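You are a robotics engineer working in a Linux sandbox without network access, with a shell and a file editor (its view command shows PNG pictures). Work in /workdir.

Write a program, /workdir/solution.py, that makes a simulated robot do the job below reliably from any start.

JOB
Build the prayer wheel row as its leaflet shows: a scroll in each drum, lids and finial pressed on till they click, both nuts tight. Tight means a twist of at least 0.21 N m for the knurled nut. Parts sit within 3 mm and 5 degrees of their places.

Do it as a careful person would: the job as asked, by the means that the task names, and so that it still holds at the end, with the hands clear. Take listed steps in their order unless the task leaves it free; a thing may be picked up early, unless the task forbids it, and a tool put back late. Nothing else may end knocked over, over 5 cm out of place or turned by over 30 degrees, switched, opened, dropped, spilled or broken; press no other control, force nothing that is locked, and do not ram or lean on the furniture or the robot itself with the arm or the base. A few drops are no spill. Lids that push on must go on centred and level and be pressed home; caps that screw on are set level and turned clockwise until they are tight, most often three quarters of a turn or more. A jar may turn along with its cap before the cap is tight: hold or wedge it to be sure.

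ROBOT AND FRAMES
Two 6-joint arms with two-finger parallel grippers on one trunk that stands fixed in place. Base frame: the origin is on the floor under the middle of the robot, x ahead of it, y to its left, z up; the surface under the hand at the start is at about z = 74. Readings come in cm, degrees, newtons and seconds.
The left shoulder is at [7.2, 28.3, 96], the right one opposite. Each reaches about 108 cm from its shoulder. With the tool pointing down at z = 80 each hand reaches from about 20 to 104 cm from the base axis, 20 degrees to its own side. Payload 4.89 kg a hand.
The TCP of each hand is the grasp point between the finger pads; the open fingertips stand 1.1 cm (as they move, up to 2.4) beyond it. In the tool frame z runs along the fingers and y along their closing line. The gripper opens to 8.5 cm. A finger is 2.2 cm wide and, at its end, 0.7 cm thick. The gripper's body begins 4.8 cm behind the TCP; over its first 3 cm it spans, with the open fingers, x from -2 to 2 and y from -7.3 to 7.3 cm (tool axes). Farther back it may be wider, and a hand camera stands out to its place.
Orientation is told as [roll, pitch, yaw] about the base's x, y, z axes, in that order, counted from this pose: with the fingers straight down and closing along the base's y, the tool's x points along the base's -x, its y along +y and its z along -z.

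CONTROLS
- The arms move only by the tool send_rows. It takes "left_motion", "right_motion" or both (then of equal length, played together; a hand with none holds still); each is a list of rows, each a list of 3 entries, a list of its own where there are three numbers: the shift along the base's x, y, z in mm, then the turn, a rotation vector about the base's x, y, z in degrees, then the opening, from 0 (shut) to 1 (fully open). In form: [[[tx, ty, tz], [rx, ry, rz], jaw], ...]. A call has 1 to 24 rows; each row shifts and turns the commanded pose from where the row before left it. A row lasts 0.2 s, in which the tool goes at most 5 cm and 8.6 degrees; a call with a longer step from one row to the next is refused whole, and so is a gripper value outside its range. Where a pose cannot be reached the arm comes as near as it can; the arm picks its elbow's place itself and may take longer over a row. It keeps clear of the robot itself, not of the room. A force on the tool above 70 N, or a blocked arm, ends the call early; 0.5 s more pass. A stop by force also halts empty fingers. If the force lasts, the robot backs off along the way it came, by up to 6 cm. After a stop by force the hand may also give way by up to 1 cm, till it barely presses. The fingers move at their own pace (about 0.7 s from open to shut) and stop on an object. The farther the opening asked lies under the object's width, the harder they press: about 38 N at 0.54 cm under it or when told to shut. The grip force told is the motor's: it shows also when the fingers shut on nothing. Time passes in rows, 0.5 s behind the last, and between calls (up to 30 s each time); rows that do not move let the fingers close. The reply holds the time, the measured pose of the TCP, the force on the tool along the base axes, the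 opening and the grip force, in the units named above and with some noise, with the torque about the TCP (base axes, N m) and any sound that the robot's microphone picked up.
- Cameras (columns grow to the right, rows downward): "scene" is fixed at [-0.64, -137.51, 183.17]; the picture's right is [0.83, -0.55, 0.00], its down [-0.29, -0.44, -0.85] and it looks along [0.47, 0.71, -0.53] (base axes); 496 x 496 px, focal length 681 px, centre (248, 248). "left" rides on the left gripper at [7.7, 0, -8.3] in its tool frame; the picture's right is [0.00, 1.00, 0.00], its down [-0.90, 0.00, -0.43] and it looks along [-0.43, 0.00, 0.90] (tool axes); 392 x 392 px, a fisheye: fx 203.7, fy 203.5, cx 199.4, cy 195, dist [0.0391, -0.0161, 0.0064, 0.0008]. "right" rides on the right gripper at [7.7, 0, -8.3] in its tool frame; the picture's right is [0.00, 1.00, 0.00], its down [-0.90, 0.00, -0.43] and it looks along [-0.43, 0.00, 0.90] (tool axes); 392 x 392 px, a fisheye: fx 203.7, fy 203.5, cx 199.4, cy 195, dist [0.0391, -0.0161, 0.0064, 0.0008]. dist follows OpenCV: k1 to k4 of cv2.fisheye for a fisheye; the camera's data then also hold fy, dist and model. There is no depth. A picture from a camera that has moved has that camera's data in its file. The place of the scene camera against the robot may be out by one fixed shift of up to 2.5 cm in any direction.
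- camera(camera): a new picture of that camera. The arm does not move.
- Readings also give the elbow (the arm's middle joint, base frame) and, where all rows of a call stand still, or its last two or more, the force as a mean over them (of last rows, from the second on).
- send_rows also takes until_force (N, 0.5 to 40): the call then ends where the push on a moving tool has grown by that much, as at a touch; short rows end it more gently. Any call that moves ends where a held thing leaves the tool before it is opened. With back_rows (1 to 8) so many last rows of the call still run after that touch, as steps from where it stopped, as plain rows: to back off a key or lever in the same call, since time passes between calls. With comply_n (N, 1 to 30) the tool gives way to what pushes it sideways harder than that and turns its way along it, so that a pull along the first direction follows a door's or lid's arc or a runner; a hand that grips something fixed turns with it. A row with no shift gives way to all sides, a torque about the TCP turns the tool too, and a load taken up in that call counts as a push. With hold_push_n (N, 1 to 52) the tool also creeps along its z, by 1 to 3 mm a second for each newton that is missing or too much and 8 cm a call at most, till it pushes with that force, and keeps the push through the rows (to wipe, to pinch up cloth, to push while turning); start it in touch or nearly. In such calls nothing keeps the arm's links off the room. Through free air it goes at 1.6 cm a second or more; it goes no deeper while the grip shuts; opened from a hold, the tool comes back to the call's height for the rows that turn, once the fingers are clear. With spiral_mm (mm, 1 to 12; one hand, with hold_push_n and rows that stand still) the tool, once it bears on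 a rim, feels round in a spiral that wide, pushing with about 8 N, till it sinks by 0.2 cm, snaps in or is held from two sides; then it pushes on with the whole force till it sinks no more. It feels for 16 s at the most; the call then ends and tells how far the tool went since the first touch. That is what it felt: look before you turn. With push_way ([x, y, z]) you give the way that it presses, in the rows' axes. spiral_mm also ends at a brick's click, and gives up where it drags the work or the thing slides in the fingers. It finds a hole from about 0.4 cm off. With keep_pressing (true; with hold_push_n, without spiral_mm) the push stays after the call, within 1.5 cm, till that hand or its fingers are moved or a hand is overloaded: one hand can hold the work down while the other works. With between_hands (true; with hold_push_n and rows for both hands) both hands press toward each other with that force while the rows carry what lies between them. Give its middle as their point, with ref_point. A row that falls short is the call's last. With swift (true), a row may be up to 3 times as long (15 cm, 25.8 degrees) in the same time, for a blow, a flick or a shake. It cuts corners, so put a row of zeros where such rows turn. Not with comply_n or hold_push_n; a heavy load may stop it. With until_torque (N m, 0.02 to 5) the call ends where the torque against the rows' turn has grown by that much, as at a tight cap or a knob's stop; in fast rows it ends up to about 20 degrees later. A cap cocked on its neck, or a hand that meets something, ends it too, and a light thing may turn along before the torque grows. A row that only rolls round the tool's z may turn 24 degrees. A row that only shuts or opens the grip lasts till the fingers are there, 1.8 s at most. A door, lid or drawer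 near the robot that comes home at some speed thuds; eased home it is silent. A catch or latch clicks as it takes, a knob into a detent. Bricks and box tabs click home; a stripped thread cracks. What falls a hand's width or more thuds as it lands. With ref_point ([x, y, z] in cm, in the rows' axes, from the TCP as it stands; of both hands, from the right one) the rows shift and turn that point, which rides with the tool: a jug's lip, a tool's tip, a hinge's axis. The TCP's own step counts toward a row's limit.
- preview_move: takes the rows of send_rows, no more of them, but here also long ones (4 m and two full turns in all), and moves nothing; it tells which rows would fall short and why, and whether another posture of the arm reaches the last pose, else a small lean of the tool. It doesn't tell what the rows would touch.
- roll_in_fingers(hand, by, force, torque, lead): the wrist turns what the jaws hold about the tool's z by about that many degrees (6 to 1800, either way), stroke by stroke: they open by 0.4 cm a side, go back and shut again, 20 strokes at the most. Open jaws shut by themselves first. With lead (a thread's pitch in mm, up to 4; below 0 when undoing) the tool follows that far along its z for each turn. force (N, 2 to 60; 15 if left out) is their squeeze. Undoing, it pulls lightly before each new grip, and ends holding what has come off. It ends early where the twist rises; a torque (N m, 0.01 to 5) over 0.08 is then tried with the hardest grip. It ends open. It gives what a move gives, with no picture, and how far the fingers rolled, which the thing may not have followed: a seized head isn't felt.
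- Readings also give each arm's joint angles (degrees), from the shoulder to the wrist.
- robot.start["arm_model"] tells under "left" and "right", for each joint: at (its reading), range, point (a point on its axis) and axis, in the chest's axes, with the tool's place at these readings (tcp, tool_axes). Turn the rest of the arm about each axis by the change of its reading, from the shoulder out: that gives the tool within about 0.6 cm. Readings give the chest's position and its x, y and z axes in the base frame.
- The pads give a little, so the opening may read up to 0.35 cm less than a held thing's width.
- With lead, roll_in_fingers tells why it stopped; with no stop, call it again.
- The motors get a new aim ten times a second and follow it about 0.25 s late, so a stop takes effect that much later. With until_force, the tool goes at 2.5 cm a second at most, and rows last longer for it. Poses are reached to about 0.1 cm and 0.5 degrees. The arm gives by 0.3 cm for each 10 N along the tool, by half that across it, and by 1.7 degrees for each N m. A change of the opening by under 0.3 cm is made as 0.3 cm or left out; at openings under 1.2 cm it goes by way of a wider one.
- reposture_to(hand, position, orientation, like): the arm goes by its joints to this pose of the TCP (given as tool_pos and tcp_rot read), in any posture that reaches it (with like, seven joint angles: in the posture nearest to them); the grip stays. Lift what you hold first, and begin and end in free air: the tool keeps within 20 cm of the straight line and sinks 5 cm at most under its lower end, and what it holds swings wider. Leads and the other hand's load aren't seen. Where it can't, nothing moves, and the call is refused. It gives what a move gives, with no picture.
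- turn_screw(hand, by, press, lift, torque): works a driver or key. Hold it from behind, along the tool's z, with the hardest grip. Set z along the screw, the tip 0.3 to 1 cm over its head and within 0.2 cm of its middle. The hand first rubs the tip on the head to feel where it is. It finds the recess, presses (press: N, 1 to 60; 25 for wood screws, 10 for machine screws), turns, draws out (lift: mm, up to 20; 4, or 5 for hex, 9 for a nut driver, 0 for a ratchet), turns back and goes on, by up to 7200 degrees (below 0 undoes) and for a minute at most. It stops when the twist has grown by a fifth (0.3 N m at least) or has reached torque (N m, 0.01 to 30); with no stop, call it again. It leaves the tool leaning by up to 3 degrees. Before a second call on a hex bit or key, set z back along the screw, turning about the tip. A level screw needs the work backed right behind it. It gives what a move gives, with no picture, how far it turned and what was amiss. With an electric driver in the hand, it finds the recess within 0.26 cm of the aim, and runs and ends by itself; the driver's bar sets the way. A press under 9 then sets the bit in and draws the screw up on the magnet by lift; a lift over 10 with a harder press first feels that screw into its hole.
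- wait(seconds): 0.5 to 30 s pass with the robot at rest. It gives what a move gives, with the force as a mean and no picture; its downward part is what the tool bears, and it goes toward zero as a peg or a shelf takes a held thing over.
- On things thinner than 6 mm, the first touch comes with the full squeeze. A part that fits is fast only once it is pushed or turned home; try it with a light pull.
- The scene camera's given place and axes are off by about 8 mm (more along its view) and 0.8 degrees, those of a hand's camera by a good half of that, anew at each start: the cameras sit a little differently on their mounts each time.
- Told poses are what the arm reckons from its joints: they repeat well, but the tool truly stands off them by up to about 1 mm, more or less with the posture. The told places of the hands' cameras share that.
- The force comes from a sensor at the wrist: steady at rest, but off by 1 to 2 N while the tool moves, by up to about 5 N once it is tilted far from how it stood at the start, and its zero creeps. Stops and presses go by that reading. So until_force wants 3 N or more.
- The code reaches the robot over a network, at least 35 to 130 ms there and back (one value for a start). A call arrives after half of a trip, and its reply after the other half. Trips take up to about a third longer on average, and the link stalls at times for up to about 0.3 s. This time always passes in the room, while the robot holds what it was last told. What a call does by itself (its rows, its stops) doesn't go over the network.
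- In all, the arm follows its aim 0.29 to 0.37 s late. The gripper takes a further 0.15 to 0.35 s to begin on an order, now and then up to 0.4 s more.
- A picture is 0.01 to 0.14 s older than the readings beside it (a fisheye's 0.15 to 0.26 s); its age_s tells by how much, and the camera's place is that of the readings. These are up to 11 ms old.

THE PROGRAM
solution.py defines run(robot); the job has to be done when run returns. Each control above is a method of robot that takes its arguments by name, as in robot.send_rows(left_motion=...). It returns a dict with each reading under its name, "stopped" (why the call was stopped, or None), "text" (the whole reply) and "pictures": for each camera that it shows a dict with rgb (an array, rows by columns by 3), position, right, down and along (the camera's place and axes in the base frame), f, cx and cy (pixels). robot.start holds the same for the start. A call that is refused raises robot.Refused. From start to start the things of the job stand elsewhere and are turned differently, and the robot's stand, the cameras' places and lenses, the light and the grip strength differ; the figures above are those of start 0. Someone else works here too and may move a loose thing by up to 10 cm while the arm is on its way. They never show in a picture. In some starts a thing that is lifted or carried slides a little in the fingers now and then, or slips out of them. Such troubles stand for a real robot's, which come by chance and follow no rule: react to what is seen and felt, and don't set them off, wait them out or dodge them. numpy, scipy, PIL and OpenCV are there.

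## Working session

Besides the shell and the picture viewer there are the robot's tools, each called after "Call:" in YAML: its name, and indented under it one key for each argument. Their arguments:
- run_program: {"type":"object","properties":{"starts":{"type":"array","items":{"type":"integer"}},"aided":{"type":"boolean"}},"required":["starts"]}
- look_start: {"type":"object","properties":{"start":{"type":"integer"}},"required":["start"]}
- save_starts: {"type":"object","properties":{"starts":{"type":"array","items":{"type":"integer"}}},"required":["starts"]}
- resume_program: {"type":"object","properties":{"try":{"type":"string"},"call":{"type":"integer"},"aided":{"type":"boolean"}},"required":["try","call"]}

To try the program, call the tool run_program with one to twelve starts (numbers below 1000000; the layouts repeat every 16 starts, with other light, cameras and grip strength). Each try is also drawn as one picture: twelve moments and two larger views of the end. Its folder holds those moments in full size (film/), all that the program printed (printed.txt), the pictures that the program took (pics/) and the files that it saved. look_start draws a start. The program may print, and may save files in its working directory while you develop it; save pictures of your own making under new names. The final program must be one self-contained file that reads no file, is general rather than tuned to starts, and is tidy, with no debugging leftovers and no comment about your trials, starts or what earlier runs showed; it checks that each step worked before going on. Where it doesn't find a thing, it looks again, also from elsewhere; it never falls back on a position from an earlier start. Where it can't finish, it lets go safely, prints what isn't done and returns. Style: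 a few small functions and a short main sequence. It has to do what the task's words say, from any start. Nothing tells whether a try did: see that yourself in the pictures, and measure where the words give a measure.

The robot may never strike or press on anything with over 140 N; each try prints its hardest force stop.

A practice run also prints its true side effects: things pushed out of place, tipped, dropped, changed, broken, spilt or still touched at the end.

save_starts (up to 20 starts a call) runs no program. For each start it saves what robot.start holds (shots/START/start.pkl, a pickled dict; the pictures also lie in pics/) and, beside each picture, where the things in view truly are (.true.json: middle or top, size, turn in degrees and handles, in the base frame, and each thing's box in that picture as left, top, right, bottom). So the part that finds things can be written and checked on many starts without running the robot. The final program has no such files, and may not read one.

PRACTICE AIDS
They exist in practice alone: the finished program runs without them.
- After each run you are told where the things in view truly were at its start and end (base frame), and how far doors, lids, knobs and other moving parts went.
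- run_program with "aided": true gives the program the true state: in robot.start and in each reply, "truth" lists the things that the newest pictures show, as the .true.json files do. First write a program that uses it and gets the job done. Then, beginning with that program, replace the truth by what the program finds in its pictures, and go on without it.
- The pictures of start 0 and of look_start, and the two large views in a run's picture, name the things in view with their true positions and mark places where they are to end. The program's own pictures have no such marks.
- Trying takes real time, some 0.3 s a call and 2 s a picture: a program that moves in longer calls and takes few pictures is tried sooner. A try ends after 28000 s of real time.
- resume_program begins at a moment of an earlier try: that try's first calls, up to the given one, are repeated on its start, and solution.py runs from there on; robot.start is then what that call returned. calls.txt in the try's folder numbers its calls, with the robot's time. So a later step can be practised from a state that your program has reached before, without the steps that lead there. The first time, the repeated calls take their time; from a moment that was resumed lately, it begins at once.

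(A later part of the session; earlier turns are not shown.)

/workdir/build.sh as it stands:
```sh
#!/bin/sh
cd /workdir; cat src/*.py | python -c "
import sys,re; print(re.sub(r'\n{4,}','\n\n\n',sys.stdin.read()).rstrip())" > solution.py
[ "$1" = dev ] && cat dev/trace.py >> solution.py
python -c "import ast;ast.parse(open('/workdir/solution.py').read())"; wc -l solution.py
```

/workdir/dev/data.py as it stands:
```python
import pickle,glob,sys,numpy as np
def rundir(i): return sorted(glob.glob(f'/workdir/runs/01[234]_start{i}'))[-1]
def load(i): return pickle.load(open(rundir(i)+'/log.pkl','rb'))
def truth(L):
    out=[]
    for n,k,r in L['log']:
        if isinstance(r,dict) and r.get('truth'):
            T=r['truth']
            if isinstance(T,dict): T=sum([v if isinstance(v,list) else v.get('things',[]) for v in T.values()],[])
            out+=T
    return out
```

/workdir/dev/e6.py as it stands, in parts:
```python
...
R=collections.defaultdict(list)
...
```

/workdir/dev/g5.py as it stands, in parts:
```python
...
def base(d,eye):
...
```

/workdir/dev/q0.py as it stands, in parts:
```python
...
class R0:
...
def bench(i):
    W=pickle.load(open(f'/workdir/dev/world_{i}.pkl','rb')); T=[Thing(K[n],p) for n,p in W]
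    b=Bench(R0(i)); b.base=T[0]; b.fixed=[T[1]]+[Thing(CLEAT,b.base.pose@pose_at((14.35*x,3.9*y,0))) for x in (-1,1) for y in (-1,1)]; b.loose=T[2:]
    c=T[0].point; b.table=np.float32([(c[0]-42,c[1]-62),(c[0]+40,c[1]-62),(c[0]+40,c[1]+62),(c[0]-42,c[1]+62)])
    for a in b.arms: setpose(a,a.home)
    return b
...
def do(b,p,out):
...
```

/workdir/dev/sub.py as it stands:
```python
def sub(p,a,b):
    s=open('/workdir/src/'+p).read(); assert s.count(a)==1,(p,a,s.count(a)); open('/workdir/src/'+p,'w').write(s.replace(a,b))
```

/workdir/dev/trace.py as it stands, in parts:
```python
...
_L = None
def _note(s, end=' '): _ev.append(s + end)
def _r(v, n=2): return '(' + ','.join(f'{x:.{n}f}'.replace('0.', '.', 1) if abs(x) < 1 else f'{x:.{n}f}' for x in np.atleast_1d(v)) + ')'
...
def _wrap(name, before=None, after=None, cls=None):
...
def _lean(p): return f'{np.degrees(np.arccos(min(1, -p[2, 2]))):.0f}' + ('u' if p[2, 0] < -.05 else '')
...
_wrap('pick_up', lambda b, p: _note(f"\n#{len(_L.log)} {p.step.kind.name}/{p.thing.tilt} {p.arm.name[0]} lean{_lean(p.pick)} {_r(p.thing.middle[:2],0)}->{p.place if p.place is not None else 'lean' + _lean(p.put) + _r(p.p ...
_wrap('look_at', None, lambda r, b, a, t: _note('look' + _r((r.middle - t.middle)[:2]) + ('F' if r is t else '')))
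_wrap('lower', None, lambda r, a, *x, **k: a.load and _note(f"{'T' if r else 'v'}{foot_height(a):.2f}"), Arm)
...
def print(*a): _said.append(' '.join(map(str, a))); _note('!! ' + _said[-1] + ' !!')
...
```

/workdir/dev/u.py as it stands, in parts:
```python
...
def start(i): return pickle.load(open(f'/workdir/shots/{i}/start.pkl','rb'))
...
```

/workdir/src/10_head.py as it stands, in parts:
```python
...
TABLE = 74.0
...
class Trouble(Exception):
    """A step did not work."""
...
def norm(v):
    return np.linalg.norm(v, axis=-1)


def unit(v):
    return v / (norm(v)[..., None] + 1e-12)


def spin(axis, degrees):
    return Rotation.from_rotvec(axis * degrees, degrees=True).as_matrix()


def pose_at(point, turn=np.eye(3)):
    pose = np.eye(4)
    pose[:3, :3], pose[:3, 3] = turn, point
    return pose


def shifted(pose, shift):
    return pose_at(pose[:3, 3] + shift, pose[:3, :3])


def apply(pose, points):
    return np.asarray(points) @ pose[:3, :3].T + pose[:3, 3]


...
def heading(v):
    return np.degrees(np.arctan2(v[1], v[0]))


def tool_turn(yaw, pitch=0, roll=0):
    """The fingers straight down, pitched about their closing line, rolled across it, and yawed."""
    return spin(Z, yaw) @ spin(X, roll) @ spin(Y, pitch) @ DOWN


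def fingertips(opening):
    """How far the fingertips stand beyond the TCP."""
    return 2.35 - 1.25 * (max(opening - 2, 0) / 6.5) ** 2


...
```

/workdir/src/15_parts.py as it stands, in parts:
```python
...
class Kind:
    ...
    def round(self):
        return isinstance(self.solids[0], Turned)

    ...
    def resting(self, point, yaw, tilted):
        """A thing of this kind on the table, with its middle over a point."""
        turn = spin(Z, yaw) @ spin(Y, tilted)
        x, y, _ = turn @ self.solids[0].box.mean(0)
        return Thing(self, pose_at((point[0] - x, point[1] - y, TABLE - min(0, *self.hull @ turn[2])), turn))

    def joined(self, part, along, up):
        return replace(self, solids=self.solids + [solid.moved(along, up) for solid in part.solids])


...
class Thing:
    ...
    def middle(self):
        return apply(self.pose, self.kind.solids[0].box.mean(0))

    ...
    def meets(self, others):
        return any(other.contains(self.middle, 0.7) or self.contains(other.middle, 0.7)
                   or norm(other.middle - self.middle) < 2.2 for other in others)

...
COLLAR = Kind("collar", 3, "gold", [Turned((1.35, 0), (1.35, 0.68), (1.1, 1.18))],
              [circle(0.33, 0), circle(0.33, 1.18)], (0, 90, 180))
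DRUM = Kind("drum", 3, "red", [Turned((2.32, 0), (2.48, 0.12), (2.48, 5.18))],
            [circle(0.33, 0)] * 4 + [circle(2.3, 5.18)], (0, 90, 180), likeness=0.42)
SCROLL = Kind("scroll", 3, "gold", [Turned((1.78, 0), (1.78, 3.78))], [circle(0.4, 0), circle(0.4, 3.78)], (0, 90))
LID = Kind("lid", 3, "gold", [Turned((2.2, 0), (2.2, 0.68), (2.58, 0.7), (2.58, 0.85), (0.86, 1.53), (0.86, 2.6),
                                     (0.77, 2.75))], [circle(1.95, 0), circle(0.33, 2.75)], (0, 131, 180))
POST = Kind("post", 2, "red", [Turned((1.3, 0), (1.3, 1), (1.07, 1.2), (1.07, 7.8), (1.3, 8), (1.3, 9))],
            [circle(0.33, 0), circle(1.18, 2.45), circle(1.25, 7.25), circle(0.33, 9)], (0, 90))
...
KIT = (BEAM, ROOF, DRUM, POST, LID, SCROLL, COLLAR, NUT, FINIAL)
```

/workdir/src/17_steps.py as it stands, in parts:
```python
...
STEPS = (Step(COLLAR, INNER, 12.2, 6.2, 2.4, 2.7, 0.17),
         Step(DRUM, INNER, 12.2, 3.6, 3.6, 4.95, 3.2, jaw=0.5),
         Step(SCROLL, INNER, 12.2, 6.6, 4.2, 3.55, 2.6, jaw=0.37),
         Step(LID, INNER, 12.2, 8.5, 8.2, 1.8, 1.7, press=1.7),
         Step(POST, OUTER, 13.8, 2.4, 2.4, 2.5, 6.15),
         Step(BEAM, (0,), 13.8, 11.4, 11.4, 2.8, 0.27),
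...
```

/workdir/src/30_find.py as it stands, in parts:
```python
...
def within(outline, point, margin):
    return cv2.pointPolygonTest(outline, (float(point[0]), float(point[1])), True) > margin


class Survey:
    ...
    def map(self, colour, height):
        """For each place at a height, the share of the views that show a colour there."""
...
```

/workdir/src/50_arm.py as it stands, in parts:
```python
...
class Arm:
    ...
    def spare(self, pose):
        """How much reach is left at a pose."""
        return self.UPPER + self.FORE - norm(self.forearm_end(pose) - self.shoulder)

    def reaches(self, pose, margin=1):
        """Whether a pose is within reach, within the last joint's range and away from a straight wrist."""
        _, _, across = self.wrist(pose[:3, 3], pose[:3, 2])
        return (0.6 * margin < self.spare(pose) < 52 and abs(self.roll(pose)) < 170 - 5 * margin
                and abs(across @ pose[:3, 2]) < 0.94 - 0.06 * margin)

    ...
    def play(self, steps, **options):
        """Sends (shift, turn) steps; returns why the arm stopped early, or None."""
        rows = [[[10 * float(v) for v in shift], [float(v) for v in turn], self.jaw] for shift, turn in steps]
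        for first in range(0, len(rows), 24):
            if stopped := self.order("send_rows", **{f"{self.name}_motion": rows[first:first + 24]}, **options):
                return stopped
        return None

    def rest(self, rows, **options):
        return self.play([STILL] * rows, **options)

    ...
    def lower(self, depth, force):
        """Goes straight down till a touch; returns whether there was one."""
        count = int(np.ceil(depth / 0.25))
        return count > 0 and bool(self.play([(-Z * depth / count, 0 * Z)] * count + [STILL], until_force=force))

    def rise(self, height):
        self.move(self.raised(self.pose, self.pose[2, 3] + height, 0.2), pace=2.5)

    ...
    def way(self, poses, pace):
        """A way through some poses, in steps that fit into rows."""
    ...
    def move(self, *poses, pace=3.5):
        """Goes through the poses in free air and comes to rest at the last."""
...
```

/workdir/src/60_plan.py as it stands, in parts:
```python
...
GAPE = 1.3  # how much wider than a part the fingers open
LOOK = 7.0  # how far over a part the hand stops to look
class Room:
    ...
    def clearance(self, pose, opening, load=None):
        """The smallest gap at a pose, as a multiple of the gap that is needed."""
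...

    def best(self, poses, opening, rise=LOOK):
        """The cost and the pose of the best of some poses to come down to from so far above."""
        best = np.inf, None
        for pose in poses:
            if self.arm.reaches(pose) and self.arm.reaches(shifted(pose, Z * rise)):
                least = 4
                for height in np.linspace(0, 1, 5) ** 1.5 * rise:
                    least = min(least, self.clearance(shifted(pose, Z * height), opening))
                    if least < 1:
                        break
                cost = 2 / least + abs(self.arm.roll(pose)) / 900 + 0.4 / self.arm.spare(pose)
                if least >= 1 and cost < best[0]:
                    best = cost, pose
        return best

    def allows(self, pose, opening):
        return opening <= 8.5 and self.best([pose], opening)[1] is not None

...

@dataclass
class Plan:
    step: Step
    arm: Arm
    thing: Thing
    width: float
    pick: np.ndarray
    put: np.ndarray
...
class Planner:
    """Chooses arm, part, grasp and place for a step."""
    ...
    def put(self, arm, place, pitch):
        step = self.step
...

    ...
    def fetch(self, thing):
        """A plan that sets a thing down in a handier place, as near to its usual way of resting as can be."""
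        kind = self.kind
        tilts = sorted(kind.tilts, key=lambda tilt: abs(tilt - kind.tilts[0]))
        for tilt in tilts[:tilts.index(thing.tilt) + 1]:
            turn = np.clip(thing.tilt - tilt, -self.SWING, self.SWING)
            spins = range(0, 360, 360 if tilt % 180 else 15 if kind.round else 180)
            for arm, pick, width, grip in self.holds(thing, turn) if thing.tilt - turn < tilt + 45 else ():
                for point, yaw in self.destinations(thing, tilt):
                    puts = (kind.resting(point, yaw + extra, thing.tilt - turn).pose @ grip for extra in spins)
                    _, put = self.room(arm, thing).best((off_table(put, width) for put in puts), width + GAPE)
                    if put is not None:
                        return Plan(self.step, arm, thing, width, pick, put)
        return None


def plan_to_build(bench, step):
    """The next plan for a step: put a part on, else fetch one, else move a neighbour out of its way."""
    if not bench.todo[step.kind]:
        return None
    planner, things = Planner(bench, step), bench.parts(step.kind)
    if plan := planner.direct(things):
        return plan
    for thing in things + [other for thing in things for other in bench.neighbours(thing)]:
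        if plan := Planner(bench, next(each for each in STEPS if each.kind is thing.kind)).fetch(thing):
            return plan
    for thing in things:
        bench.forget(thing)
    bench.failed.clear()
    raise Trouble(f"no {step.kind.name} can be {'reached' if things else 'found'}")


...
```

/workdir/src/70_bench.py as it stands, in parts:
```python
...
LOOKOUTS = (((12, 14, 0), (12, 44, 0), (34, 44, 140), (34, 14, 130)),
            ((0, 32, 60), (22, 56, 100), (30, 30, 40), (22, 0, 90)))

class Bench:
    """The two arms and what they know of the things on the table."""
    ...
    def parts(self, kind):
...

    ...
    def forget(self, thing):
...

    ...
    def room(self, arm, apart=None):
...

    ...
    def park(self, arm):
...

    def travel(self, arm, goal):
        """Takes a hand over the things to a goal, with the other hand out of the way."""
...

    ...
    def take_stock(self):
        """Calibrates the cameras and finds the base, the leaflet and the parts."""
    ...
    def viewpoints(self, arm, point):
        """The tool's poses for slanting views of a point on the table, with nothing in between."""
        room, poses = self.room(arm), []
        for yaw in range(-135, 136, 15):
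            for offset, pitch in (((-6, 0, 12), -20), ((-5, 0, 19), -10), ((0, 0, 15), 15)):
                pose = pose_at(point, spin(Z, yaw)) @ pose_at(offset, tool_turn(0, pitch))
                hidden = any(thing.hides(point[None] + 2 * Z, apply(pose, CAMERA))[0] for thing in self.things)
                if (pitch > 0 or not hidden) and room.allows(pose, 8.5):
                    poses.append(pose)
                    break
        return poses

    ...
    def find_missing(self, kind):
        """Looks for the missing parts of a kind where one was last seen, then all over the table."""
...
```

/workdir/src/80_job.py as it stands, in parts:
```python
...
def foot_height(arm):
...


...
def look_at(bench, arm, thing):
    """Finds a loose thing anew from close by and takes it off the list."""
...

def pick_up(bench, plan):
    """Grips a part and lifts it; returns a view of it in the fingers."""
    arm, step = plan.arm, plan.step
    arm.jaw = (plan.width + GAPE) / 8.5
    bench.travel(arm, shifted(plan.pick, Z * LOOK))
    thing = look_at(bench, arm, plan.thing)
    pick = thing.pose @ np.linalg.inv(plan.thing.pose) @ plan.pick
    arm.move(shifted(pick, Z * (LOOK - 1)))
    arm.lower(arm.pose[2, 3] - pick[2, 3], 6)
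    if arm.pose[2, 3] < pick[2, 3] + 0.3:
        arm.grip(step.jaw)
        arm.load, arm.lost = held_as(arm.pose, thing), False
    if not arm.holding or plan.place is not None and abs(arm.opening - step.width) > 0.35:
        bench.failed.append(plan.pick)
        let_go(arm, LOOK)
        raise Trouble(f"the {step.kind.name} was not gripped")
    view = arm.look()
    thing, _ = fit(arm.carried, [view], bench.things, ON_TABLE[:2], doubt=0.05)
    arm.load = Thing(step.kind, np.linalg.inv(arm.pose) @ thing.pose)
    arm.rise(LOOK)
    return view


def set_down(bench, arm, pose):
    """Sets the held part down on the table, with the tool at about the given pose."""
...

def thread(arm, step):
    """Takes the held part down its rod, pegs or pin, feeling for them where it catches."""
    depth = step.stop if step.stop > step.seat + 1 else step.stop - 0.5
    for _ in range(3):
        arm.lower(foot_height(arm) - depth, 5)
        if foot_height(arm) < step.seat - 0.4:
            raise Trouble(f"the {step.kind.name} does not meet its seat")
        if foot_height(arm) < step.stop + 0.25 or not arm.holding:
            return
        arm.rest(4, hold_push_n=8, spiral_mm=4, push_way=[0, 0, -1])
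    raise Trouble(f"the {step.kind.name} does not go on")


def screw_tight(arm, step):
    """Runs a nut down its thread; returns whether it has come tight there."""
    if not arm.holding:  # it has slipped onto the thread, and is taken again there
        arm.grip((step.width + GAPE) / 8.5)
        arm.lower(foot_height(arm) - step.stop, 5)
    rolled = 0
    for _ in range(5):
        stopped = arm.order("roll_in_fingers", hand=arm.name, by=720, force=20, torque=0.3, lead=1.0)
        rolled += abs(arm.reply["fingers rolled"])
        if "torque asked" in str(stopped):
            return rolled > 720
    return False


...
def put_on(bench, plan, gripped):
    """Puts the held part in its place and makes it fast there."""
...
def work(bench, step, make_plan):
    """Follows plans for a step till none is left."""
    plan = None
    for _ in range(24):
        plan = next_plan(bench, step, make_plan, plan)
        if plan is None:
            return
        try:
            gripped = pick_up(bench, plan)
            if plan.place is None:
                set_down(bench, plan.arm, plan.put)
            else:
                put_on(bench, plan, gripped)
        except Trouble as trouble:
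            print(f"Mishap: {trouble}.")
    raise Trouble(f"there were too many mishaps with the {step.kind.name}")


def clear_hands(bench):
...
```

```bash
cd /workdir && python - <<'EOF'
import cv2,numpy as np
ims=[cv2.imread(f) for f in ['runs/031_start137/pics/394_left.png','runs/031_start137/pics/405_left.png','runs/031_start135/pics/356_left.png']]
cv2.imwrite('/tmp/a.png',np.hstack([cv2.resize(i,None,fx=1.3,fy=1.3,interpolation=cv2.INTER_CUBIC) for i in ims]))
EOF
cat dev/q0.py; sed -n '/^class Survey/,$p' src/30_find.py
```

```text
import sys,glob,time; sys.path.insert(0,'/workdir/dev')
from data import *
for f in sorted(glob.glob('/workdir/src/*.py')): exec(compile(open(f).read(),f,'exec'))
K={k.name:k for k in KIT+(BASE,LEAFLET)}
class R0:
    def __init__(s,i): s.start=pickle.load(open(f'/workdir/shots/{i}/start.pkl','rb'))
def setpose(a,p):
    a.reply=dict(a.reply); a.reply[a.name+'_tool_pos']=p[:3,3]; a.reply[a.name+'_tcp_rot']=Rotation.from_matrix(p[:3,:3]@DOWN).as_euler('xyz',degrees=True)
def bench(i):
    W=pickle.load(open(f'/workdir/dev/world_{i}.pkl','rb')); T=[Thing(K[n],p) for n,p in W]
    b=Bench(R0(i)); b.base=T[0]; b.fixed=[T[1]]+[Thing(CLEAT,b.base.pose@pose_at((14.35*x,3.9*y,0))) for x in (-1,1) for y in (-1,1)]; b.loose=T[2:]
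    c=T[0].point; b.table=np.float32([(c[0]-42,c[1]-62),(c[0]+40,c[1]-62),(c[0]+40,c[1]+62),(c[0]-42,c[1]+62)])
    for a in b.arms: setpose(a,a.home)
    return b
def lean(p): return round(np.degrees(np.arccos(np.clip(-p[2,2],-1,1))))
def do(b,p,out):
    a,st=p.arm,p.step
    for o in b.arms:
        if o is not a: setpose(o,o.home)
    a.load=None; a.reply[a.name+'_opening']=p.width+GAPE
    r1=b.room(a).route(shifted(p.pick,Z*LOOK)); setpose(a,shifted(p.pick,Z*LOOK)); b.loose.remove(p.thing)
    a.load=held_as(p.pick,p.thing); a.reply[a.name+'_opening']=p.width
    rise=LOOK if p.place is None else st.tip-st.stop+1
    r2=b.room(a).route(shifted(p.put,Z*rise)); setpose(a,shifted(p.put,Z*(rise+1)))
    q=Thing(st.kind,p.put@a.load.pose); a.load=None
    out.append(f"{st.kind.name[:3]}{a.name[0].upper()}{lean(p.pick)}"+(f'*{p.thing.tilt}>{q.tilt}/{lean(p.put)}' if p.place is None else '')+('v' if len(r1)+len(r2)>6 else ''))
    if p.place is None:
        t=min(st.kind.tilts,key=lambda t:abs(t-q.tilt))
        b.loose.append(st.kind.resting(q.middle,heading(q.pose[:,2] if t%180 else q.pose[:,0]),t))
    else: b.base=Thing(b.base.kind.joined(st.kind,p.place,st.seat),b.base.pose); b.todo[st.kind].remove(p.place)
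if __name__=='__main__':
  for i in map(int,sys.argv[1:]):
    b=bench(i); t0=time.time(); out=[]
    try:
      for st,f in [(STEPS[-1],plan_to_lay_out)]+[(s,plan_to_build) for s in STEPS]:
        for _ in range(10):
            p=f(b,st)
            if p is None: break
            do(b,p,out)
    except Trouble as e: out.append('TROUBLE '+str(e))
    print(i,round(time.time()-t0),' '.join(o for o in out if o[4:]!='0'),flush=True)
class Survey:
    """What some views show over a stretch of the table."""

    CELL = 0.25

    def __init__(self, views, low, high, outline):
        self.views, self.grid, self.maps = views, level_grid(low, high, self.CELL), {}
        self.outline = self.table_corners() if outline is None else outline

    def map(self, colour, height):
        """For each place at a height, the share of the views that show a colour there."""
        if height not in self.maps:
            points, total, sums = self.grid + Z * height, 1e-7, 0
            for view in self.views:
                pixels = view.pixel(points)
                weight = view.shows(pixels) * (20 / norm(points - view.eye)) ** 3
                sums += sample(np.dstack(list(view.colours.values())), pixels) * weight[..., None]
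                total += weight
            self.maps[height] = dict(zip(view.colours, np.float32(np.moveaxis(sums, -1, 0) / total)))
        return self.maps[height][colour]

    def table_corners(self):
        wood = cv2.morphologyEx(np.uint8(self.map("wood", 0) > 0.5), cv2.MORPH_OPEN, np.ones((9, 9)))
        contours, _ = cv2.findContours(wood, cv2.RETR_EXTERNAL, cv2.CHAIN_APPROX_SIMPLE)
        if not contours:
            raise Trouble("the table does not show")
        columns, rows = cv2.convexHull(max(contours, key=cv2.contourArea))[:, 0].T
        return np.float32(self.grid[rows, columns, :2])

    def guesses(self, kind, tilt, known):
        """Things of a kind, resting at a tilt, where the maps look like their sections; best first."""
        things = [kind.resting((0, 0), yaw, tilt) for yaw in kind.yaws(tilt, 20 if kind.round else 4)]
        body = apply(things[0].pose, np.vstack(kind.solids[0].rims)[:, :3]) - Z * TABLE
        reach = np.ceil(norm(body[:, :2]).max()) + 1
        patch = level_grid((-reach, -reach), (reach + 0.01, reach + 0.01), self.CELL)
        heights = [h for h in (0.8, 2.2, 4.5, 8) if body[:, 2].min() < h < body[:, 2].max()][::2 - kind.round]
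        scores = np.zeros((len(things), *self.grid.shape[:2]), np.float32)
        for (score, thing), height in itertools.product(zip(scores, things), heights):
            inside, wider = (thing.contains(patch + Z * height, margin) for margin in (0, 0.7))
            kernel = inside / inside.sum() - 0.7 * (wider & ~inside) / (wider & ~inside).sum()
            score += cv2.filter2D(self.map(kind.colour, height), -1, kernel, borderType=cv2.BORDER_CONSTANT)
        best = scores.max(0) / len(heights)
        peaks = zip(*np.nonzero((best == cv2.dilate(best, np.ones((13, 13)))) & (best > 0.25)))
        guesses = (Thing(kind, shifted(things[scores[:, r, c].argmax()].pose, self.grid[r, c] - Z * TABLE))
                   for r, c in sorted(peaks, key=lambda peak: -best[peak]))
        return [thing for thing in guesses
                if within(self.outline, thing.middle, min(kind.size[1], 4)) and not thing.meets(known)]

    def find(self, kind, known):
        """The things of a kind that rest in their usual way, apart from the known things; best first."""
        def is_nut(thing):
            views = facing(self.views, thing.middle)
            return settle(Thing(NUT, thing.pose), views, known)[1] > fit(thing, views, known)[1] - 0.05

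        found = confirm(self.guesses(kind, kind.tilts[0], known)[:kind.count + 12], self.views, known)
        return [thing for thing in found if kind is not COLLAR or not is_nut(thing)]

    def find_fallen(self, kind, known, strictness):
        """The things of a kind that rest in any way, apart from the known things; best first."""
        places, guesses = [], [guess for tilt in kind.tilts for guess in self.guesses(kind, tilt, known)[:7]]
        for guess in guesses:
            if kind.round and all(norm((guess.middle - place)[:2]) > 1 for place in places):
                places.append(guess.middle)
        for place, tilt in itertools.product(places, kind.tilts):
            views, span = facing(self.views, place, 4), 0.5 * kind.size[0] + 0.3
            things = [search(kind.resting(place, yaw, tilt), views, (span, span, 0), known)
                      for yaw in kind.yaws(tilt, 15)]
            guesses += sorted(things, key=lambda thing: -likeness(thing, views, known))[:6]
        return confirm(guesses, self.views, known, strictness)
```

View /tmp/a.png

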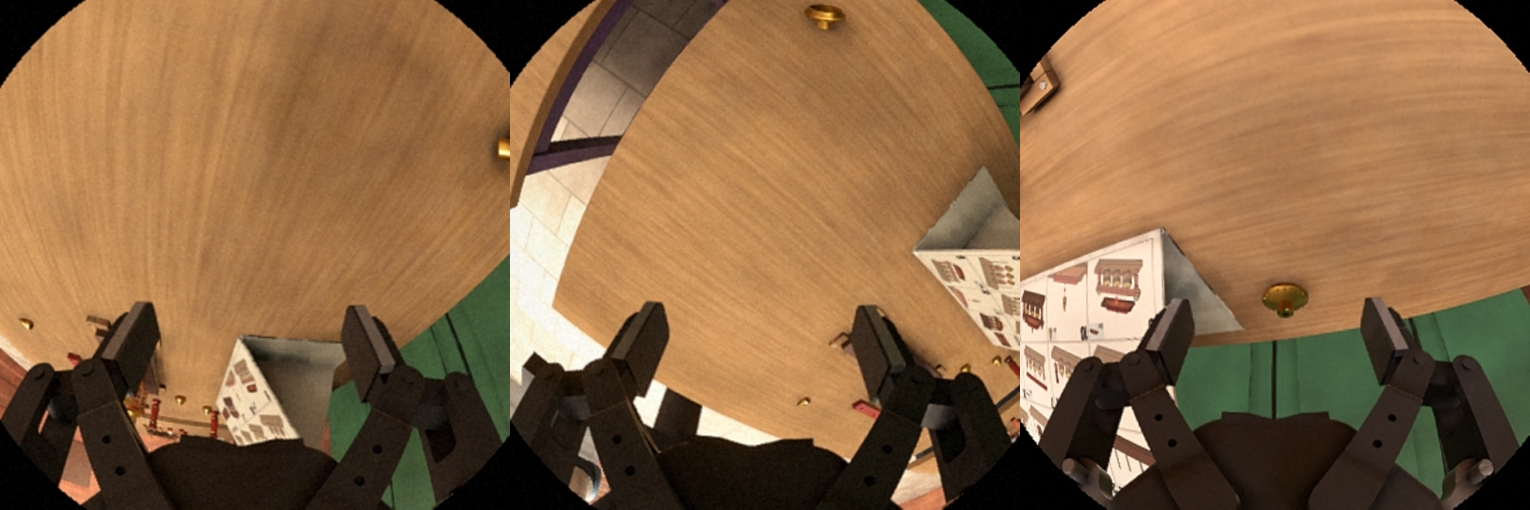

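```bash
cd /workdir/dev && python - <<'EOF'
from sub import sub
sub('80_job.py', '''    for _ in range(3):
        arm.lower(foot_height(arm) - depth, 5)
        if foot_height(arm) < step.seat - 0.4:
            raise Trouble(f"the {step.kind.name} does not meet its seat")
        if foot_height(arm) < step.stop + 0.25 or not arm.holding:
            return
        arm.rest(4, hold_push_n=8, spiral_mm=4, push_way=[0, 0, -1])
    raise Trouble(f"the {step.kind.name} does not go on")
''', '''    on_rod = step.tip - 1.2  # from here on, a part that is let go finds its seat by itself
    for near_enough in (0, step.stop + 1, on_rod, on_rod):
        arm.lower(foot_height(arm) - depth, 5)
        if foot_height(arm) < step.seat - 0.4:
            raise Trouble(f"the {step.kind.name} does not meet its seat")
        if foot_height(arm) < max(step.stop + 0.25, min(near_enough, on_rod)) or not arm.holding:
            return
        arm.rest(4, hold_push_n=8, spiral_mm=4, push_way=[0, 0, -1])
    raise Trouble(f"the {step.kind.name} does not go on")
''')
EOF
cat > q7.py <<'EOF'
from q0 import *
def clone(b):
    c=copy.copy(b); c.loose=list(b.loose); c.todo={k:list(v) for k,v in b.todo.items()}; c.failed=[]; c.arms=[copy.copy(a) for a in b.arms]; return c
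def trial(b,p,rng,mode):
    c=clone(b); k=p.step.kind; c.loose.remove(p.thing)
    for _ in range(50):
        a=rng.uniform(0,6.283); d=np.array([np.cos(a),np.sin(a),0])
        if mode=='move': t=Thing(k,shifted(p.thing.pose,d*rng.uniform(5,10))); gap=1.0
        else:
            s=rng.choice([0,0,rng.random()]); at=p.thing.middle*(1-s)+s*p.put[:3,3]
            t=k.resting(at+d*rng.exponential(5 if k.round else 1.5),rng.uniform(0,360),rng.choice(k.tilts)); gap=0.15
        if c.room(c.arms[0]).tree.query(apply(t.pose,k.skin))[0].min()>gap and not t.meets(c.things) and within(c.table,t.middle,2): break
    else: return
    others=[x for x in c.loose if x.kind is k]; c.loose.append(t); n=len(c.todo[k]); out=[]; t0=time.time(); ok='ok'
    far=min(norm(a.shoulder-t.middle) for a in c.arms)
    near=min(((cKDTree(apply(o.pose,o.kind.skin)).query(apply(t.pose,k.skin))[0].min(),o.kind.name) for o in c.things if o is not t))
    try:
        for _ in range(9):
            q=plan_to_build(c,p.step)
            if q is None: break
            do(c,q,out)
        else: ok='LOOP'
    except Trouble as e: ok=f'TROUBLE {e}'
    print(mode,k.name,t.tilt,t.middle[:2].round(1),f'far{far:.1f} near {near[1]} {near[0]:.1f} t{time.time()-t0:.0f}',ok,flush=True)
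    if ok!='ok': pickle.dump((i,p.step.kind.name,[(x.kind.name,x.pose) for x in b.loose if x is not p.thing],t.pose,{k.name:v for k,v in b.todo.items()}),open(f'/tmp/bad_{i}_{rng.integers(1e6)}.pkl','wb'))
if __name__=='__main__':
  for i in map(int,sys.argv[1:]):
    b=bench(i); out=[]; rng=np.random.default_rng(i)
    for st,f in [(STEPS[-1],plan_to_lay_out)]+[(s,plan_to_build) for s in STEPS]:
        for _ in range(10):
            p=f(b,st)
            if p is None: break
            if f is plan_to_build:
                for mode in ('move','fall','fall'): trial(b,p,rng,mode)
            do(b,p,out)
EOF
export OMP_NUM_THREADS=1; (timeout 3000 python q7.py 0 1 2 3 4 5 6 7 > /tmp/q7a.txt 2>&1 &) ; (timeout 3000 python q7.py 8 9 10 11 12 13 14 15 > /tmp/q7b.txt 2>&1 &); sleep 570; wc -l /tmp/q7?.txt; grep -hv ' ok$' /tmp/q7?.txt | head -40
```

```text
  202 /tmp/q7a.txt
  226 /tmp/q7b.txt
  428 total
fall post 90 [111.6 -32.6] far108.0 near leaflet 1.7 t0 TROUBLE no post can be reached
fall post 90 [113.6 -34.3] far109.9 near leaflet 3.2 t0 TROUBLE no post can be reached
fall collar 90 [77.4 12.8] far79.8 near base 0.2 t1 TROUBLE no collar can be reached
move scroll 0 [117.2  51. ] far113.3 near leaflet 11.1 t0 TROUBLE no scroll can be reached
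fall scroll 90 [113.4  51.2] far109.6 near scroll 24.0 t1 TROUBLE no scroll can be reached
```

```bash
cd /workdir/dev && wc -l /tmp/q7?.txt | tail -1; grep -hv ' ok$' /tmp/q7?.txt | tail -n +1 | cut -c1-70; python - <<'EOF'
from sub import sub
s=open('/workdir/src/80_job.py').read()
a=s.index('def thread(arm, step):'); b=s.index('def screw_tight')
s=s[:a]+'''def thread(arm, step):
    """Takes the held part down its rod, pegs or pin, feeling for them where it catches."""
    depth, last = step.stop if step.stop > step.seat + 1 else step.stop - 0.5, np.inf
    for _ in range(4):
        arm.lower(foot_height(arm) - depth, 5)
        height = foot_height(arm)
        if height < step.seat - 0.4:
            raise Trouble(f"the {step.kind.name} does not meet its seat")
        stuck_on_rod = last - 0.4 < height < step.tip - 1.2  # let go there, it slides on by itself
        if height < step.stop + 0.25 or stuck_on_rod or not arm.holding:
            return
        last = height
        arm.rest(4, hold_push_n=8, spiral_mm=4, push_way=[0, 0, -1])
    raise Trouble(f"the {step.kind.name} does not go on")


'''+s[b:]
open('/workdir/src/80_job.py','w').write(s)
sub('80_job.py','''def pick_up(bench, plan):
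    """Grips a part and lifts it; returns a view of it in the fingers."""
    arm, step = plan.arm, plan.step
    arm.jaw = (plan.width + GAPE) / 8.5
    bench.travel(arm, shifted(plan.pick, Z * LOOK))
    thing = look_at(bench, arm, plan.thing)
    pick = thing.pose @ np.linalg.inv(plan.thing.pose) @ plan.pick
    arm.move(shifted(pick, Z * (LOOK - 1)))
    arm.lower''','''def approach(bench, plan):
    """Takes the hand over a part; returns the part as it is seen from there, and the tool's pose on it."""
    bench.travel(plan.arm, shifted(plan.pick, Z * LOOK))
    thing = look_at(bench, plan.arm, plan.thing)
    pick = thing.pose @ np.linalg.inv(plan.thing.pose) @ plan.pick
    plan.arm.move(shifted(pick, Z * (LOOK - 1)))
    return thing, pick


def draw_in(bench, plan):
    """Draws a part along the table with the shut fingertips on its top."""
    arm, shift = plan.arm, plan.put[:3, 3] - plan.pick[:3, 3]
    arm.jaw = 0
    bench.failed.append(plan.pick)
    approach(bench, plan)
    if arm.lower(LOOK, 3):
        arm.play([(shift / 16, 0 * Z)] * 16, hold_push_n=3, push_way=[0, 0, -1])
        bench.last_seen = bench.last_seen + shift / 2
    arm.rise(LOOK)


def pick_up(bench, plan):
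    """Grips a part and lifts it; returns a view of it in the fingers."""
    arm, step = plan.arm, plan.step
    arm.jaw = (plan.width + GAPE) / 8.5
    thing, pick = approach(bench, plan)
    arm.lower''')
sub('80_job.py','''            gripped = pick_up(bench, plan)
            if plan.place is None:
                set_down(bench, plan.arm, plan.put)
            else:
                put_on(bench, plan, gripped)
''','''            if plan.width is None:
                draw_in(bench, plan)
            elif plan.place is None:
                pick_up(bench, plan)
                set_down(bench, plan.arm, plan.put)
            else:
                put_on(bench, plan, pick_up(bench, plan))
''')
sub('60_plan.py','''    def best(self, poses, opening, rise=LOOK):''','''    def best(self, poses, opening, rise=LOOK, margin=1):''')
sub('60_plan.py','''            if self.arm.reaches(pose) and self.arm.reaches(shifted(pose, Z * rise)):''','''            if self.arm.reaches(pose, margin) and self.arm.reaches(shifted(pose, Z * rise), margin):''')
sub('60_plan.py','''@dataclass
class Plan:
    step: Step
    arm: Arm
    thing: Thing
    width: float
''','''def touches(arm, point):
    """The tool's poses in which the lowest corner of the shut fingertips rests on a point."""
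    corners = np.array([(x, y, fingertips(0)) for x in (-1.1, 1.1) for y in (-0.7, 0.7)])
    for yaw, lean, roll in itertools.product((-20, -10, 0, 10, 20), (0, 25, 48, 54, 60), range(10, 360, 20)):
        turn = spin(Z, heading(point - arm.shoulder) + yaw) @ spin(Y, -lean) @ tool_turn(roll)
        yield pose_at(point - min(corners @ turn.T, key=lambda corner: corner[2]), turn)


@dataclass
class Plan:
    step: Step
    arm: Arm
    thing: Thing
    width: float  # none if the thing is not gripped but drawn along
''')
sub('60_plan.py','''                        return Plan(self.step, arm, thing, width, pick, put)
        return None
''','''                        return Plan(self.step, arm, thing, width, pick, put)
        return None

    def draw(self, thing):
        """A plan that draws a thing that cannot be gripped where it is into free room."""
        skin = apply(thing.pose, self.kind.skin)
        top = skin[skin[:, 2] > skin[:, 2].max() - 0.1]
        for share, arm, skew in itertools.product((0, 0.8), self.bench.arms, (0, 30, -30, 60, -60, 90, -90)):
            room, point = self.room(arm, thing), top.mean(0)
            point += share * (top[norm(top - arm.shoulder).argmin()] - point)
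            shift = 6 * spin(Z, skew) @ unit((arm.shoulder - point) * (1, 1, 0))
            if room.tree.query(skin + shift)[0].min() > 1.5 and room.tree.query(skin + shift / 2)[0].min() > 0.5:
                poses = (pose for pose in filter(self.bench.untried, touches(arm, point))
                         if arm.reaches(pose, 0) and room.allows(shifted(pose, shift), 0))
                if (pick := room.best(poses, 0, margin=0.1)[1]) is not None:
                    return Plan(self.step, arm, thing, None, pick, shifted(pick, shift))
        return None
''')
sub('60_plan.py','''    """The next plan for a step: put a part on, else fetch one, else move a neighbour out of its way."""''','''    """The next plan for a step: put a part on, else fetch one or a neighbour in its way, else draw one in."""''')
sub('60_plan.py','''    for thing in things:
        bench.forget(thing)
''','''    for plan in filter(None, map(planner.draw, things)):
        return plan
    for thing in things:
        bench.forget(thing)
''')
sub('70_bench.py','''            ((0, 32, 60), (22, 56, 100), (30, 30, 40), (22, 0, 90)))''','''            ((0, 32, 60), (22, 56, 100), (30, 44, 0), (32, 22, -10), (22, 0, 90)))''')
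sub('70_bench.py','''            for offset, pitch in (((-6, 0, 12), -20), ((-5, 0, 19), -10), ((0, 0, 15), 15)):
                pose = pose_at(point, spin(Z, yaw)) @ pose_at(offset, tool_turn(0, pitch))''','''            for back, up, pitch in ((6, 12, -20), (5, 19, -10), (0, 15, 15), (9, 13, -35), (16, 14, -35)):
                pose = pose_at(point, spin(Z, yaw)) @ pose_at((-back, 0, up), tool_turn(0, pitch))''')
EOF
cat > q8.py <<'EOF'
from q0 import *
for i,k,p,tilt,yaws in [(7,LID,(116.4,28.9),0,[0]),(9,LID,(113.5,41.4),131,range(0,360,60)),(0,POST,(111.6,-32.6),90,(0,45,90,135)),(0,POST,(113.6,-34.3),90,(0,90)),(1,SCROLL,(113.4,51.2),90,(0,45,90)),(1,SCROLL,(115,51),0,[0])]:
  for yaw in yaws:
    b=bench(i); t=k.resting(p,yaw,tilt); b.loose=[x for x in b.loose if x.kind is not k and KIT.index(x.kind) in (0,1,3,7,8)]+[t]; st=next(s for s in STEPS if s.kind is k); t0=time.time()
    try: q=plan_to_build(b,st); r=f"{q.arm.name} w{q.width} lean{lean(q.pick)} roll{q.arm.roll(q.pick):.0f} spare{q.arm.spare(q.pick):.2f} {(q.put-q.pick)[:2,3].round(1)}"
    except Trouble as e: r=str(e)
    print(k.name,p,tilt,yaw,r,f't{time.time()-t0:.1f}',[len(b.viewpoints(a,t.middle*(1,1,0)+Z*TABLE)) for a in b.arms])
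EOF
OMP_NUM_THREADS=1 python q8.py
```

```text
  533 total
fall post 90 [111.6 -32.6] far108.0 near leaflet 1.7 t0 TROUBLE no pos
fall post 90 [113.6 -34.3] far109.9 near leaflet 3.2 t0 TROUBLE no pos
fall collar 90 [77.4 12.8] far79.8 near base 0.2 t1 TROUBLE no collar 
move scroll 0 [117.2  51. ] far113.3 near leaflet 11.1 t0 TROUBLE no s
fall scroll 90 [113.4  51.2] far109.6 near scroll 24.0 t1 TROUBLE no s
fall collar 90 [ 88.5 -17.1] far88.6 near base 0.2 t1 TROUBLE no colla
lid (116.4, 28.9) 0 0 no lid can be reached t1.9 [6, 0]
lid (113.5, 41.4) 131 0 left w5.087208141063089 lean52 roll-163 spare0.65 [-49.7 -40.2] t0.2 [0, 0]
lid (113.5, 41.4) 131 60 left w4.034281225850871 lean56 roll-164 spare0.75 [-50.3 -41.4] t0.3 [0, 0]
lid (113.5, 41.4) 131 120 left wNone lean60 roll-45 spare1.93 [-6.  0.] t1.3 [0, 0]
lid (113.5, 41.4) 131 180 left wNone lean54 roll-5 spare1.75 [-6.  0.] t1.4 [0, 0]
lid (113.5, 41.4) 131 240 left wNone lean60 roll-45 spare1.93 [-6.   0.1] t1.7 [0, 0]
lid (113.5, 41.4) 131 300 left w4.492353544187457 lean56 roll-164 spare0.65 [-49.9 -40.3] t0.2 [0, 0]
post (111.6, -32.6) 90 0 right w4.827020803142725 lean44 roll-15 spare1.00 [-48.8  36.6] t0.1 [0, 0]
post (111.6, -32.6) 90 45 right w4.827020803142728 lean52 roll153 spare0.72 [-49.   36.4] t0.1 [0, 0]
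post (111.6, -32.6) 90 90 right wNone lean48 roll-56 spare1.90 [-6.  -0.5] t3.3 [0, 0]
post (111.6, -32.6) 90 135 right wNone lean48 roll-56 spare1.90 [-6.  -0.5] t2.6 [0, 0]
post (113.6, -34.3) 90 0 right wNone lean48 roll-95 spare0.34 [-6.  -0.4] t2.2 [0, 0]
post (113.6, -34.3) 90 90 right wNone lean48 roll-104 spare0.43 [-6.  -0.4] t2.3 [0, 0]
scroll (113.4, 51.2) 90 0 left wNone lean54 roll-84 spare1.28 [-6.  -0.5] t1.2 [0, 0]
scroll (113.4, 51.2) 90 45 left wNone lean54 roll-84 spare1.28 [-6.  -0.5] t1.3 [0, 0]
scroll (113.4, 51.2) 90 90 left wNone lean54 roll-84 spare1.28 [-6.  -0.5] t1.2 [0, 0]
scroll (115, 51) 0 0 left wNone lean60 roll-45 spare1.25 [-6.  -0.5] t3.2 [0, 0]
```

```bash
cd /workdir/dev && cat > q9.py <<'EOF'
from q0 import *
b=bench(7); t=LID.resting((116.4,28.9),0,0); b.loose=[x for x in b.loose if KIT.index(x.kind) in (0,1,3,7,8)]
a=b.arms[0]; room=b.room(a); print('leaflet',b.fixed[0].point.round(1),heading(b.fixed[0].pose[:,0]).round())
for p in (t.point+Z*2.75, t.point+Z*2.75-X*0.6):
    P=sorted(touches(a,p),key=lambda q:-a.spare(q))
    print([(round(a.spare(q),2),lean(q),round(a.roll(q)),round(room.clearance(q,0),1),round(a.spare(shifted(q,Z*7)),2)) for q in P[:14]])
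for p in [(116.4,28.9),(113.5,41.4),(120,35),(113.6,-34.3),(113.4,51.2),(118,55)]:
    print(p,[len(b.viewpoints(a,np.array([*p,TABLE]))) for a in b.arms],end='; ')
EOF
OMP_NUM_THREADS=1 python q9.py | sed 's/np.float64//g; s/[()]//g'
```

```text
leaflet [115.5  -0.3  74. ] 92.0
[-1.96, 60, -85, -0.0, -1.08, -1.96, 60, 95, 2.3, -1.08, -2.08, 60, -65, 0.8, -1.22, -2.08, 60, 115, 2.6, -1.22, -2.09, 60, -106, -1.7, -1.23, -2.09, 60, 74, 2.6, -1.23, -2.11, 60, -99, 1.0, -1.27, -2.11, 60, 81, 2.7, -1.27, -2.14, 60, -166, 2.7, -1.29, -2.14, 60, 14, -0.2, -1.29, -2.15, 60, -6, -0.2, -1.3, -2.15, 60, 174, 2.7, -1.3, -2.15, 60, -46, 2.4, -1.31, -2.15, 60, 134, 2.8, -1.31]
[-1.37, 60, -85, 0.7, -0.48, -1.37, 60, 95, 2.3, -0.48, -1.48, 60, 115, 2.6, -0.62, -1.48, 60, -65, 1.4, -0.62, -1.5, 60, -106, -0.9, -0.63, -1.5, 60, 74, 2.6, -0.63, -1.52, 60, -99, 1.7, -0.66, -1.52, 60, 81, 2.7, -0.66, -1.55, 60, -165, 2.7, -0.69, -1.55, 60, 15, -0.2, -0.69, -1.55, 60, -6, -0.2, -0.7, -1.55, 60, 174, 2.7, -0.7, -1.56, 60, -46, 2.8, -0.71, -1.56, 60, 134, 2.8, -0.71]
116.4, 28.9 [6, 0]; 113.5, 41.4 [7, 0]; 120, 35 [4, 0]; 113.6, -34.3 [0, 6]; 113.4, 51.2 [6, 0]; 118, 55 [4, 0]; 
```

```bash
cd /workdir/dev && cat > q9.py <<'EOF'
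from q0 import *
b=bench(7); a=b.arms[0]; print(a.shoulder, a.robot.start['arm_model']['left']['point'], a.robot.start['arm_model']['left']['range'])
EOF
OMP_NUM_THREADS=1 python q9.py; cd /workdir; cat > solution.py <<'EOF'
import numpy as np
from scipy.spatial.transform import Rotation as R
def run(robot):
    s = robot.start
    print(s["left_tool_pos"], s["left_tcp_rot"], s["left_opening"])
    p0 = np.array(s["left_tool_pos"]); R0 = R.from_euler("xyz", s["left_tcp_rot"], degrees=True)
    for lean, yaw in ((58, -10), (58, -20), (58, 10)):
        R1 = R.from_euler("z", yaw, degrees=True) * R.from_euler("y", -lean, degrees=True) * R.from_euler("z", 120, degrees=True)
        for x in (112, 113, 114, 115):
            rv = (R1 * R0.inv()).as_rotvec(degrees=True)
            r = robot.preview_move(left_motion=[[[0, 0, 50], [0, 0, 0], 0], [list(10 * (np.array([x, 29, 79.0]) - p0 - (0, 0, 5))), list(rv), 0]])
            print(lean, yaw, x, r["text"][-230:].replace("\n", " "))
EOF
```

```text
[ 6.   41.99 96.01] [[6.0, 42.0, 0.0], [5.63, 28.2, 0.0], [5.63, 28.2, 0.0], [7.57, 41.26, 42.47], [44.78, 40.25, 30.19], [44.44, 27.56, 30.19], [54.44, 27.3, 20.2]] [[-170.0, 170.0], [-95.0, 112.0], [0.0, 0.0], [2.0, 164.0], [-66.0, 273.0], [-170.0, 170.0], [-175.0, 175.0]]
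```

Call:
resume_program:
  try: "031_start135"
  call: 311

```text
start 135: the program ran to its end; ended at 692 s after 12 calls; force stops 0; side effects: none; picture: runs/033_start135/film.png
truly, at the start (base frame, cm): bearing collar middle [59.6, 20.3, 74.6], turned -139.0 degrees; copper drum middle [76.8, 56.4, 76.6], turned 41.0 degrees; prayer scroll middle [68.7, 11.5, 75.9], turned -78.0 degrees; bearing collar middle [66.3, -2.6, 74.6], turned -131.0 degrees; copper drum middle [94.4, 49.1, 76.6], turned 170.0 degrees; prayer scroll middle [68.1, 31.6, 75.9], turned -173.0 degrees; bearing collar middle [64.3, -10.6, 74.6], turned -119.0 degrees; copper drum middle [57.3, 41.6, 76.6], turned -101.0 degrees; prayer scroll middle [93.5, 34.6, 75.9], turned -17.0 degrees; turned post middle [91.0, 5.8, 78.5], turned -37.0 degrees; turned post middle [75.4, 2.2, 78.5], turned 73.0 degrees; top beam middle [73.0, -29.0, 75.1], turned -90.0 degrees; ridged roof middle [89.7, -27.2, 76.2], turned 157.0 degrees; drum lid middle [76.1, 36.9, 75.4], turned -76.0 degrees; drum lid middle [80.4, 24.5, 75.4], turned 42.0 degrees; drum lid middle [108.7, 30.3, 75.4], turned -175.0 degrees
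truly, at the end (base frame, cm): bearing collar middle [82.9, 3.1, 77.0], turned -139.0 degrees; copper drum middle [83.0, 3.1, 80.2], turned -21.0 degrees; prayer scroll middle [82.9, 3.1, 80.1], turned -88.0 degrees; bearing collar middle [82.9, 10.0, 77.0], turned -154.0 degrees; copper drum middle [83.0, -4.0, 80.2], turned 124.0 degrees; prayer scroll middle [83.1, 10.1, 80.1], turned 178.0 degrees; bearing collar middle [83.0, -4.0, 77.0], turned -105.0 degrees; copper drum middle [83.0, 10.1, 80.2], turned -159.0 degrees; prayer scroll middle [83.0, -4.0, 80.1], turned -37.0 degrees; turned post middle [91.0, 5.8, 78.5], turned -37.0 degrees; turned post middle [75.4, 2.2, 78.5], turned 73.0 degrees; top beam middle [73.0, -29.0, 75.1], turned -90.0 degrees; ridged roof middle [89.7, -27.2, 76.2], turned 157.0 degrees; drum lid middle [83.0, 10.1, 83.6], turned -102.0 degrees; drum lid middle [83.0, 3.1, 83.6], turned 19.0 degrees; drum lid middle [116.4, 28.9, 75.4], turned -175.0 degrees
[107.9, 30.38, 85.3] [-0.1, -32.2, -10.2] 1.27
58 -10 112 every row is in reach
58 -10 113 every row is in reach
58 -10 114 left hand would fall short: row 2 (row 2: joint 3 at its end (1 is at the shoulder); short by 2.1 cm and 19.0 degrees; no clear posture reaches the last pose from here)
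58 -10 115 left hand would fall short: row 2 (row 2: joint 3 at its end (1 is at the shoulder); short by 4.0 cm and 35.0 degrees; no clear posture reaches the last pose from here)
58 -20 112 every row is in reach
58 -20 113 left hand would fall short: row 2 (row 2: joint 3 at its end (1 is at the shoulder); short by 1.0 cm and 8.0 degrees; no clear posture reaches the last pose from here)
58 -20 114 left hand would fall short: row 2 (row 2: joint 3 at its end (1 is at the shoulder); short by 3.5 cm and 30.0 degrees; no clear posture reaches the last pose from here)
58 -20 115 left hand would fall short: row 2 (row 2: joint 3 at its end (1 is at the shoulder); short by 6.5 cm and 54.0 degrees; no clear posture reaches the last pose from here)
58 10 112 every row is in reach
58 10 113 left hand would fall short: row 2 (row 2: joint 3 at its end (1 is at the shoulder); short by 1.3 cm and 14.0 degrees; no clear posture reaches the last pose from here)
58 10 114 left hand would fall short: row 2 (row 2: joint 3 at its end (1 is at the shoulder); short by 2.5 cm and 25.0 degrees; no clear posture reaches the last pose from here)
58 10 115 left hand would fall short: row 2 (row 2: joint 3 at its end (1 is at the shoulder); short by 3.6 cm and 36.0 degrees; no clear posture reaches the last pose from here)
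```

```bash
cd /workdir && pkill -f q7.py; cat > dev/far.py <<'EOF'


def _run(robot):
    robot.start["arm_model"] = {"left": {"point": [[6, 42, 0]]}, "right": {"point": [[6, -42, 0]]}}
    bench = Bench(robot)
    bench.middle = np.array([60.7, 2.9, TABLE])
    for k in (COLLAR, DRUM, SCROLL): bench.todo[k] = []
    bench.todo[LID] = [0]
    for arm in bench.arms: arm.rise(12) if arm.pose[2, 3] < 95 else None
    for arm in bench.arms: bench.park(arm)
    bench.take_stock()
    kind = bench.base.kind
    for st in STEPS[:4]:
        for p in st.places:
            if st.kind is not LID or p: kind = kind.joined(st.kind, p, st.seat)
    bench.base = Thing(kind, bench.base.pose)
    bench.last_seen = np.array([100.7, 33.6, 75])
    n = [0]
    def plan(bench, step):
        n[0] += 1
        if n[0] <= 2 and bench.parts(step.kind):
            return Planner(bench, step).draw(bench.parts(step.kind)[0])
        return plan_to_build(bench, step)
    work(bench, STEPS[3], plan)
    for st in (STEPS[4], STEPS[6], STEPS[8]):
        n[0] = 0
        bench.todo[st.kind] = bench.todo[st.kind]
        thing = max(bench.parts(st.kind), key=lambda t: t.middle[0])
        p = Planner(bench, st).draw(thing)
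        if p:
            draw_in(bench, p); bench.find_missing(st.kind)
    clear_hands(bench)
EOF
python - <<'EOF'
s=open('/workdir/dev/trace.py').read()
if 'draw_in' not in s:
    s=s.replace("_wrap('look_at'", "_wrap('draw_in', lambda b, p: _note(f\"\\n#{len(_L.log)} DRAW {p.step.kind.name}/{p.thing.tilt} {p.arm.name[0]} lean{_lean(p.pick)} {_r(p.thing.middle[:2],1)} by {_r((p.put-p.pick)[:2,3],1)} at z{p.pick[2,3]:.1f}\"))\n_wrap('look_at'",1)
    open('/workdir/dev/trace.py','w').write(s)
EOF
./build.sh dev && cat dev/far.py >> solution.py
```

```text
1550 solution.py
```

Call:
resume_program:
  try: "031_start137"
  call: 346

```text
start 137: the program ran to its end; ended at 1022 s after 75 calls; force stops 0; side effects: none; picture: runs/034_start137/film.png
truly, at the start (base frame, cm): bearing collar middle [76.4, -31.0, 74.6], turned 60.0 degrees; copper drum middle [78.8, 17.3, 76.6], turned -7.0 degrees; prayer scroll middle [78.6, 28.3, 75.9], turned -161.0 degrees; bearing collar middle [86.0, 10.6, 74.6], turned 134.0 degrees; copper drum middle [54.1, 7.7, 76.6], turned -137.0 degrees; prayer scroll middle [94.3, 0.4, 75.9], turned 9.0 degrees; bearing collar middle [57.9, -26.1, 74.6], turned 12.0 degrees; copper drum middle [65.3, 20.0, 76.6], turned -46.0 degrees; prayer scroll middle [74.5, 37.6, 75.9], turned 41.0 degrees; turned post middle [103.7, -48.6, 78.5], turned 56.0 degrees; turned post middle [85.4, -43.9, 78.5], turned -90.0 degrees; top beam middle [67.6, -31.6, 75.1], turned -91.0 degrees; ridged roof middle [76.9, -47.9, 76.2], turned -78.0 degrees; drum lid middle [72.0, 4.0, 75.4], turned -42.0 degrees; drum lid middle [94.6, 22.3, 75.4], turned -101.0 degrees; drum lid middle [100.7, 33.6, 75.4], turned 29.0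 degrees
truly, at the end (base frame, cm): copper drum middle [83.0, -5.0, 80.2], turned -57.0 degrees; prayer scroll middle [82.9, -12.0, 80.1], turned 175.0 degrees; copper drum middle [83.0, -12.0, 80.2], turned -146.0 degrees; copper drum middle [83.1, -19.0, 80.2], turned -46.0 degrees; turned post middle [103.7, -48.6, 78.5], turned 56.0 degrees; turned post middle [85.4, -43.9, 78.5], turned -90.0 degrees; top beam middle [67.6, -31.6, 75.1], turned -91.0 degrees; ridged roof middle [76.9, -47.9, 76.2], turned -78.0 degrees; drum lid middle [83.1, -19.0, 83.6], turned -67.0 degrees; drum lid middle [83.0, -5.0, 83.6], turned -133.0 degrees; drum lid middle [113.5, 41.4, 75.6], turned 75.0 degrees; knurled nut middle [92.5, -33.9, 75.2], turned -98.0 degrees; knurled nut middle [100.6, -42.7, 75.2], turned -102.0 degrees; roof finial middle [60.7, -5.2, 74.7], turned -113.0 degrees; axle plank middle [83.0, -12.0, 81.0], turned -90.0 degrees; prayer wheel leaflet middle [110.3, -12.3, 87.3], turned -86.0 degrees
CRASH 00, in g
    r = f(*a, **k)
  File "solution.py", line 1161, in take_stock
    raise Trouble("the base or its leaflet is not to be seen")
<run_path>.Trouble: the base or its leaflet is not to be seen

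0 mishaps; [] end t=1021.6 calls=76 cpu=33 mem=379
```

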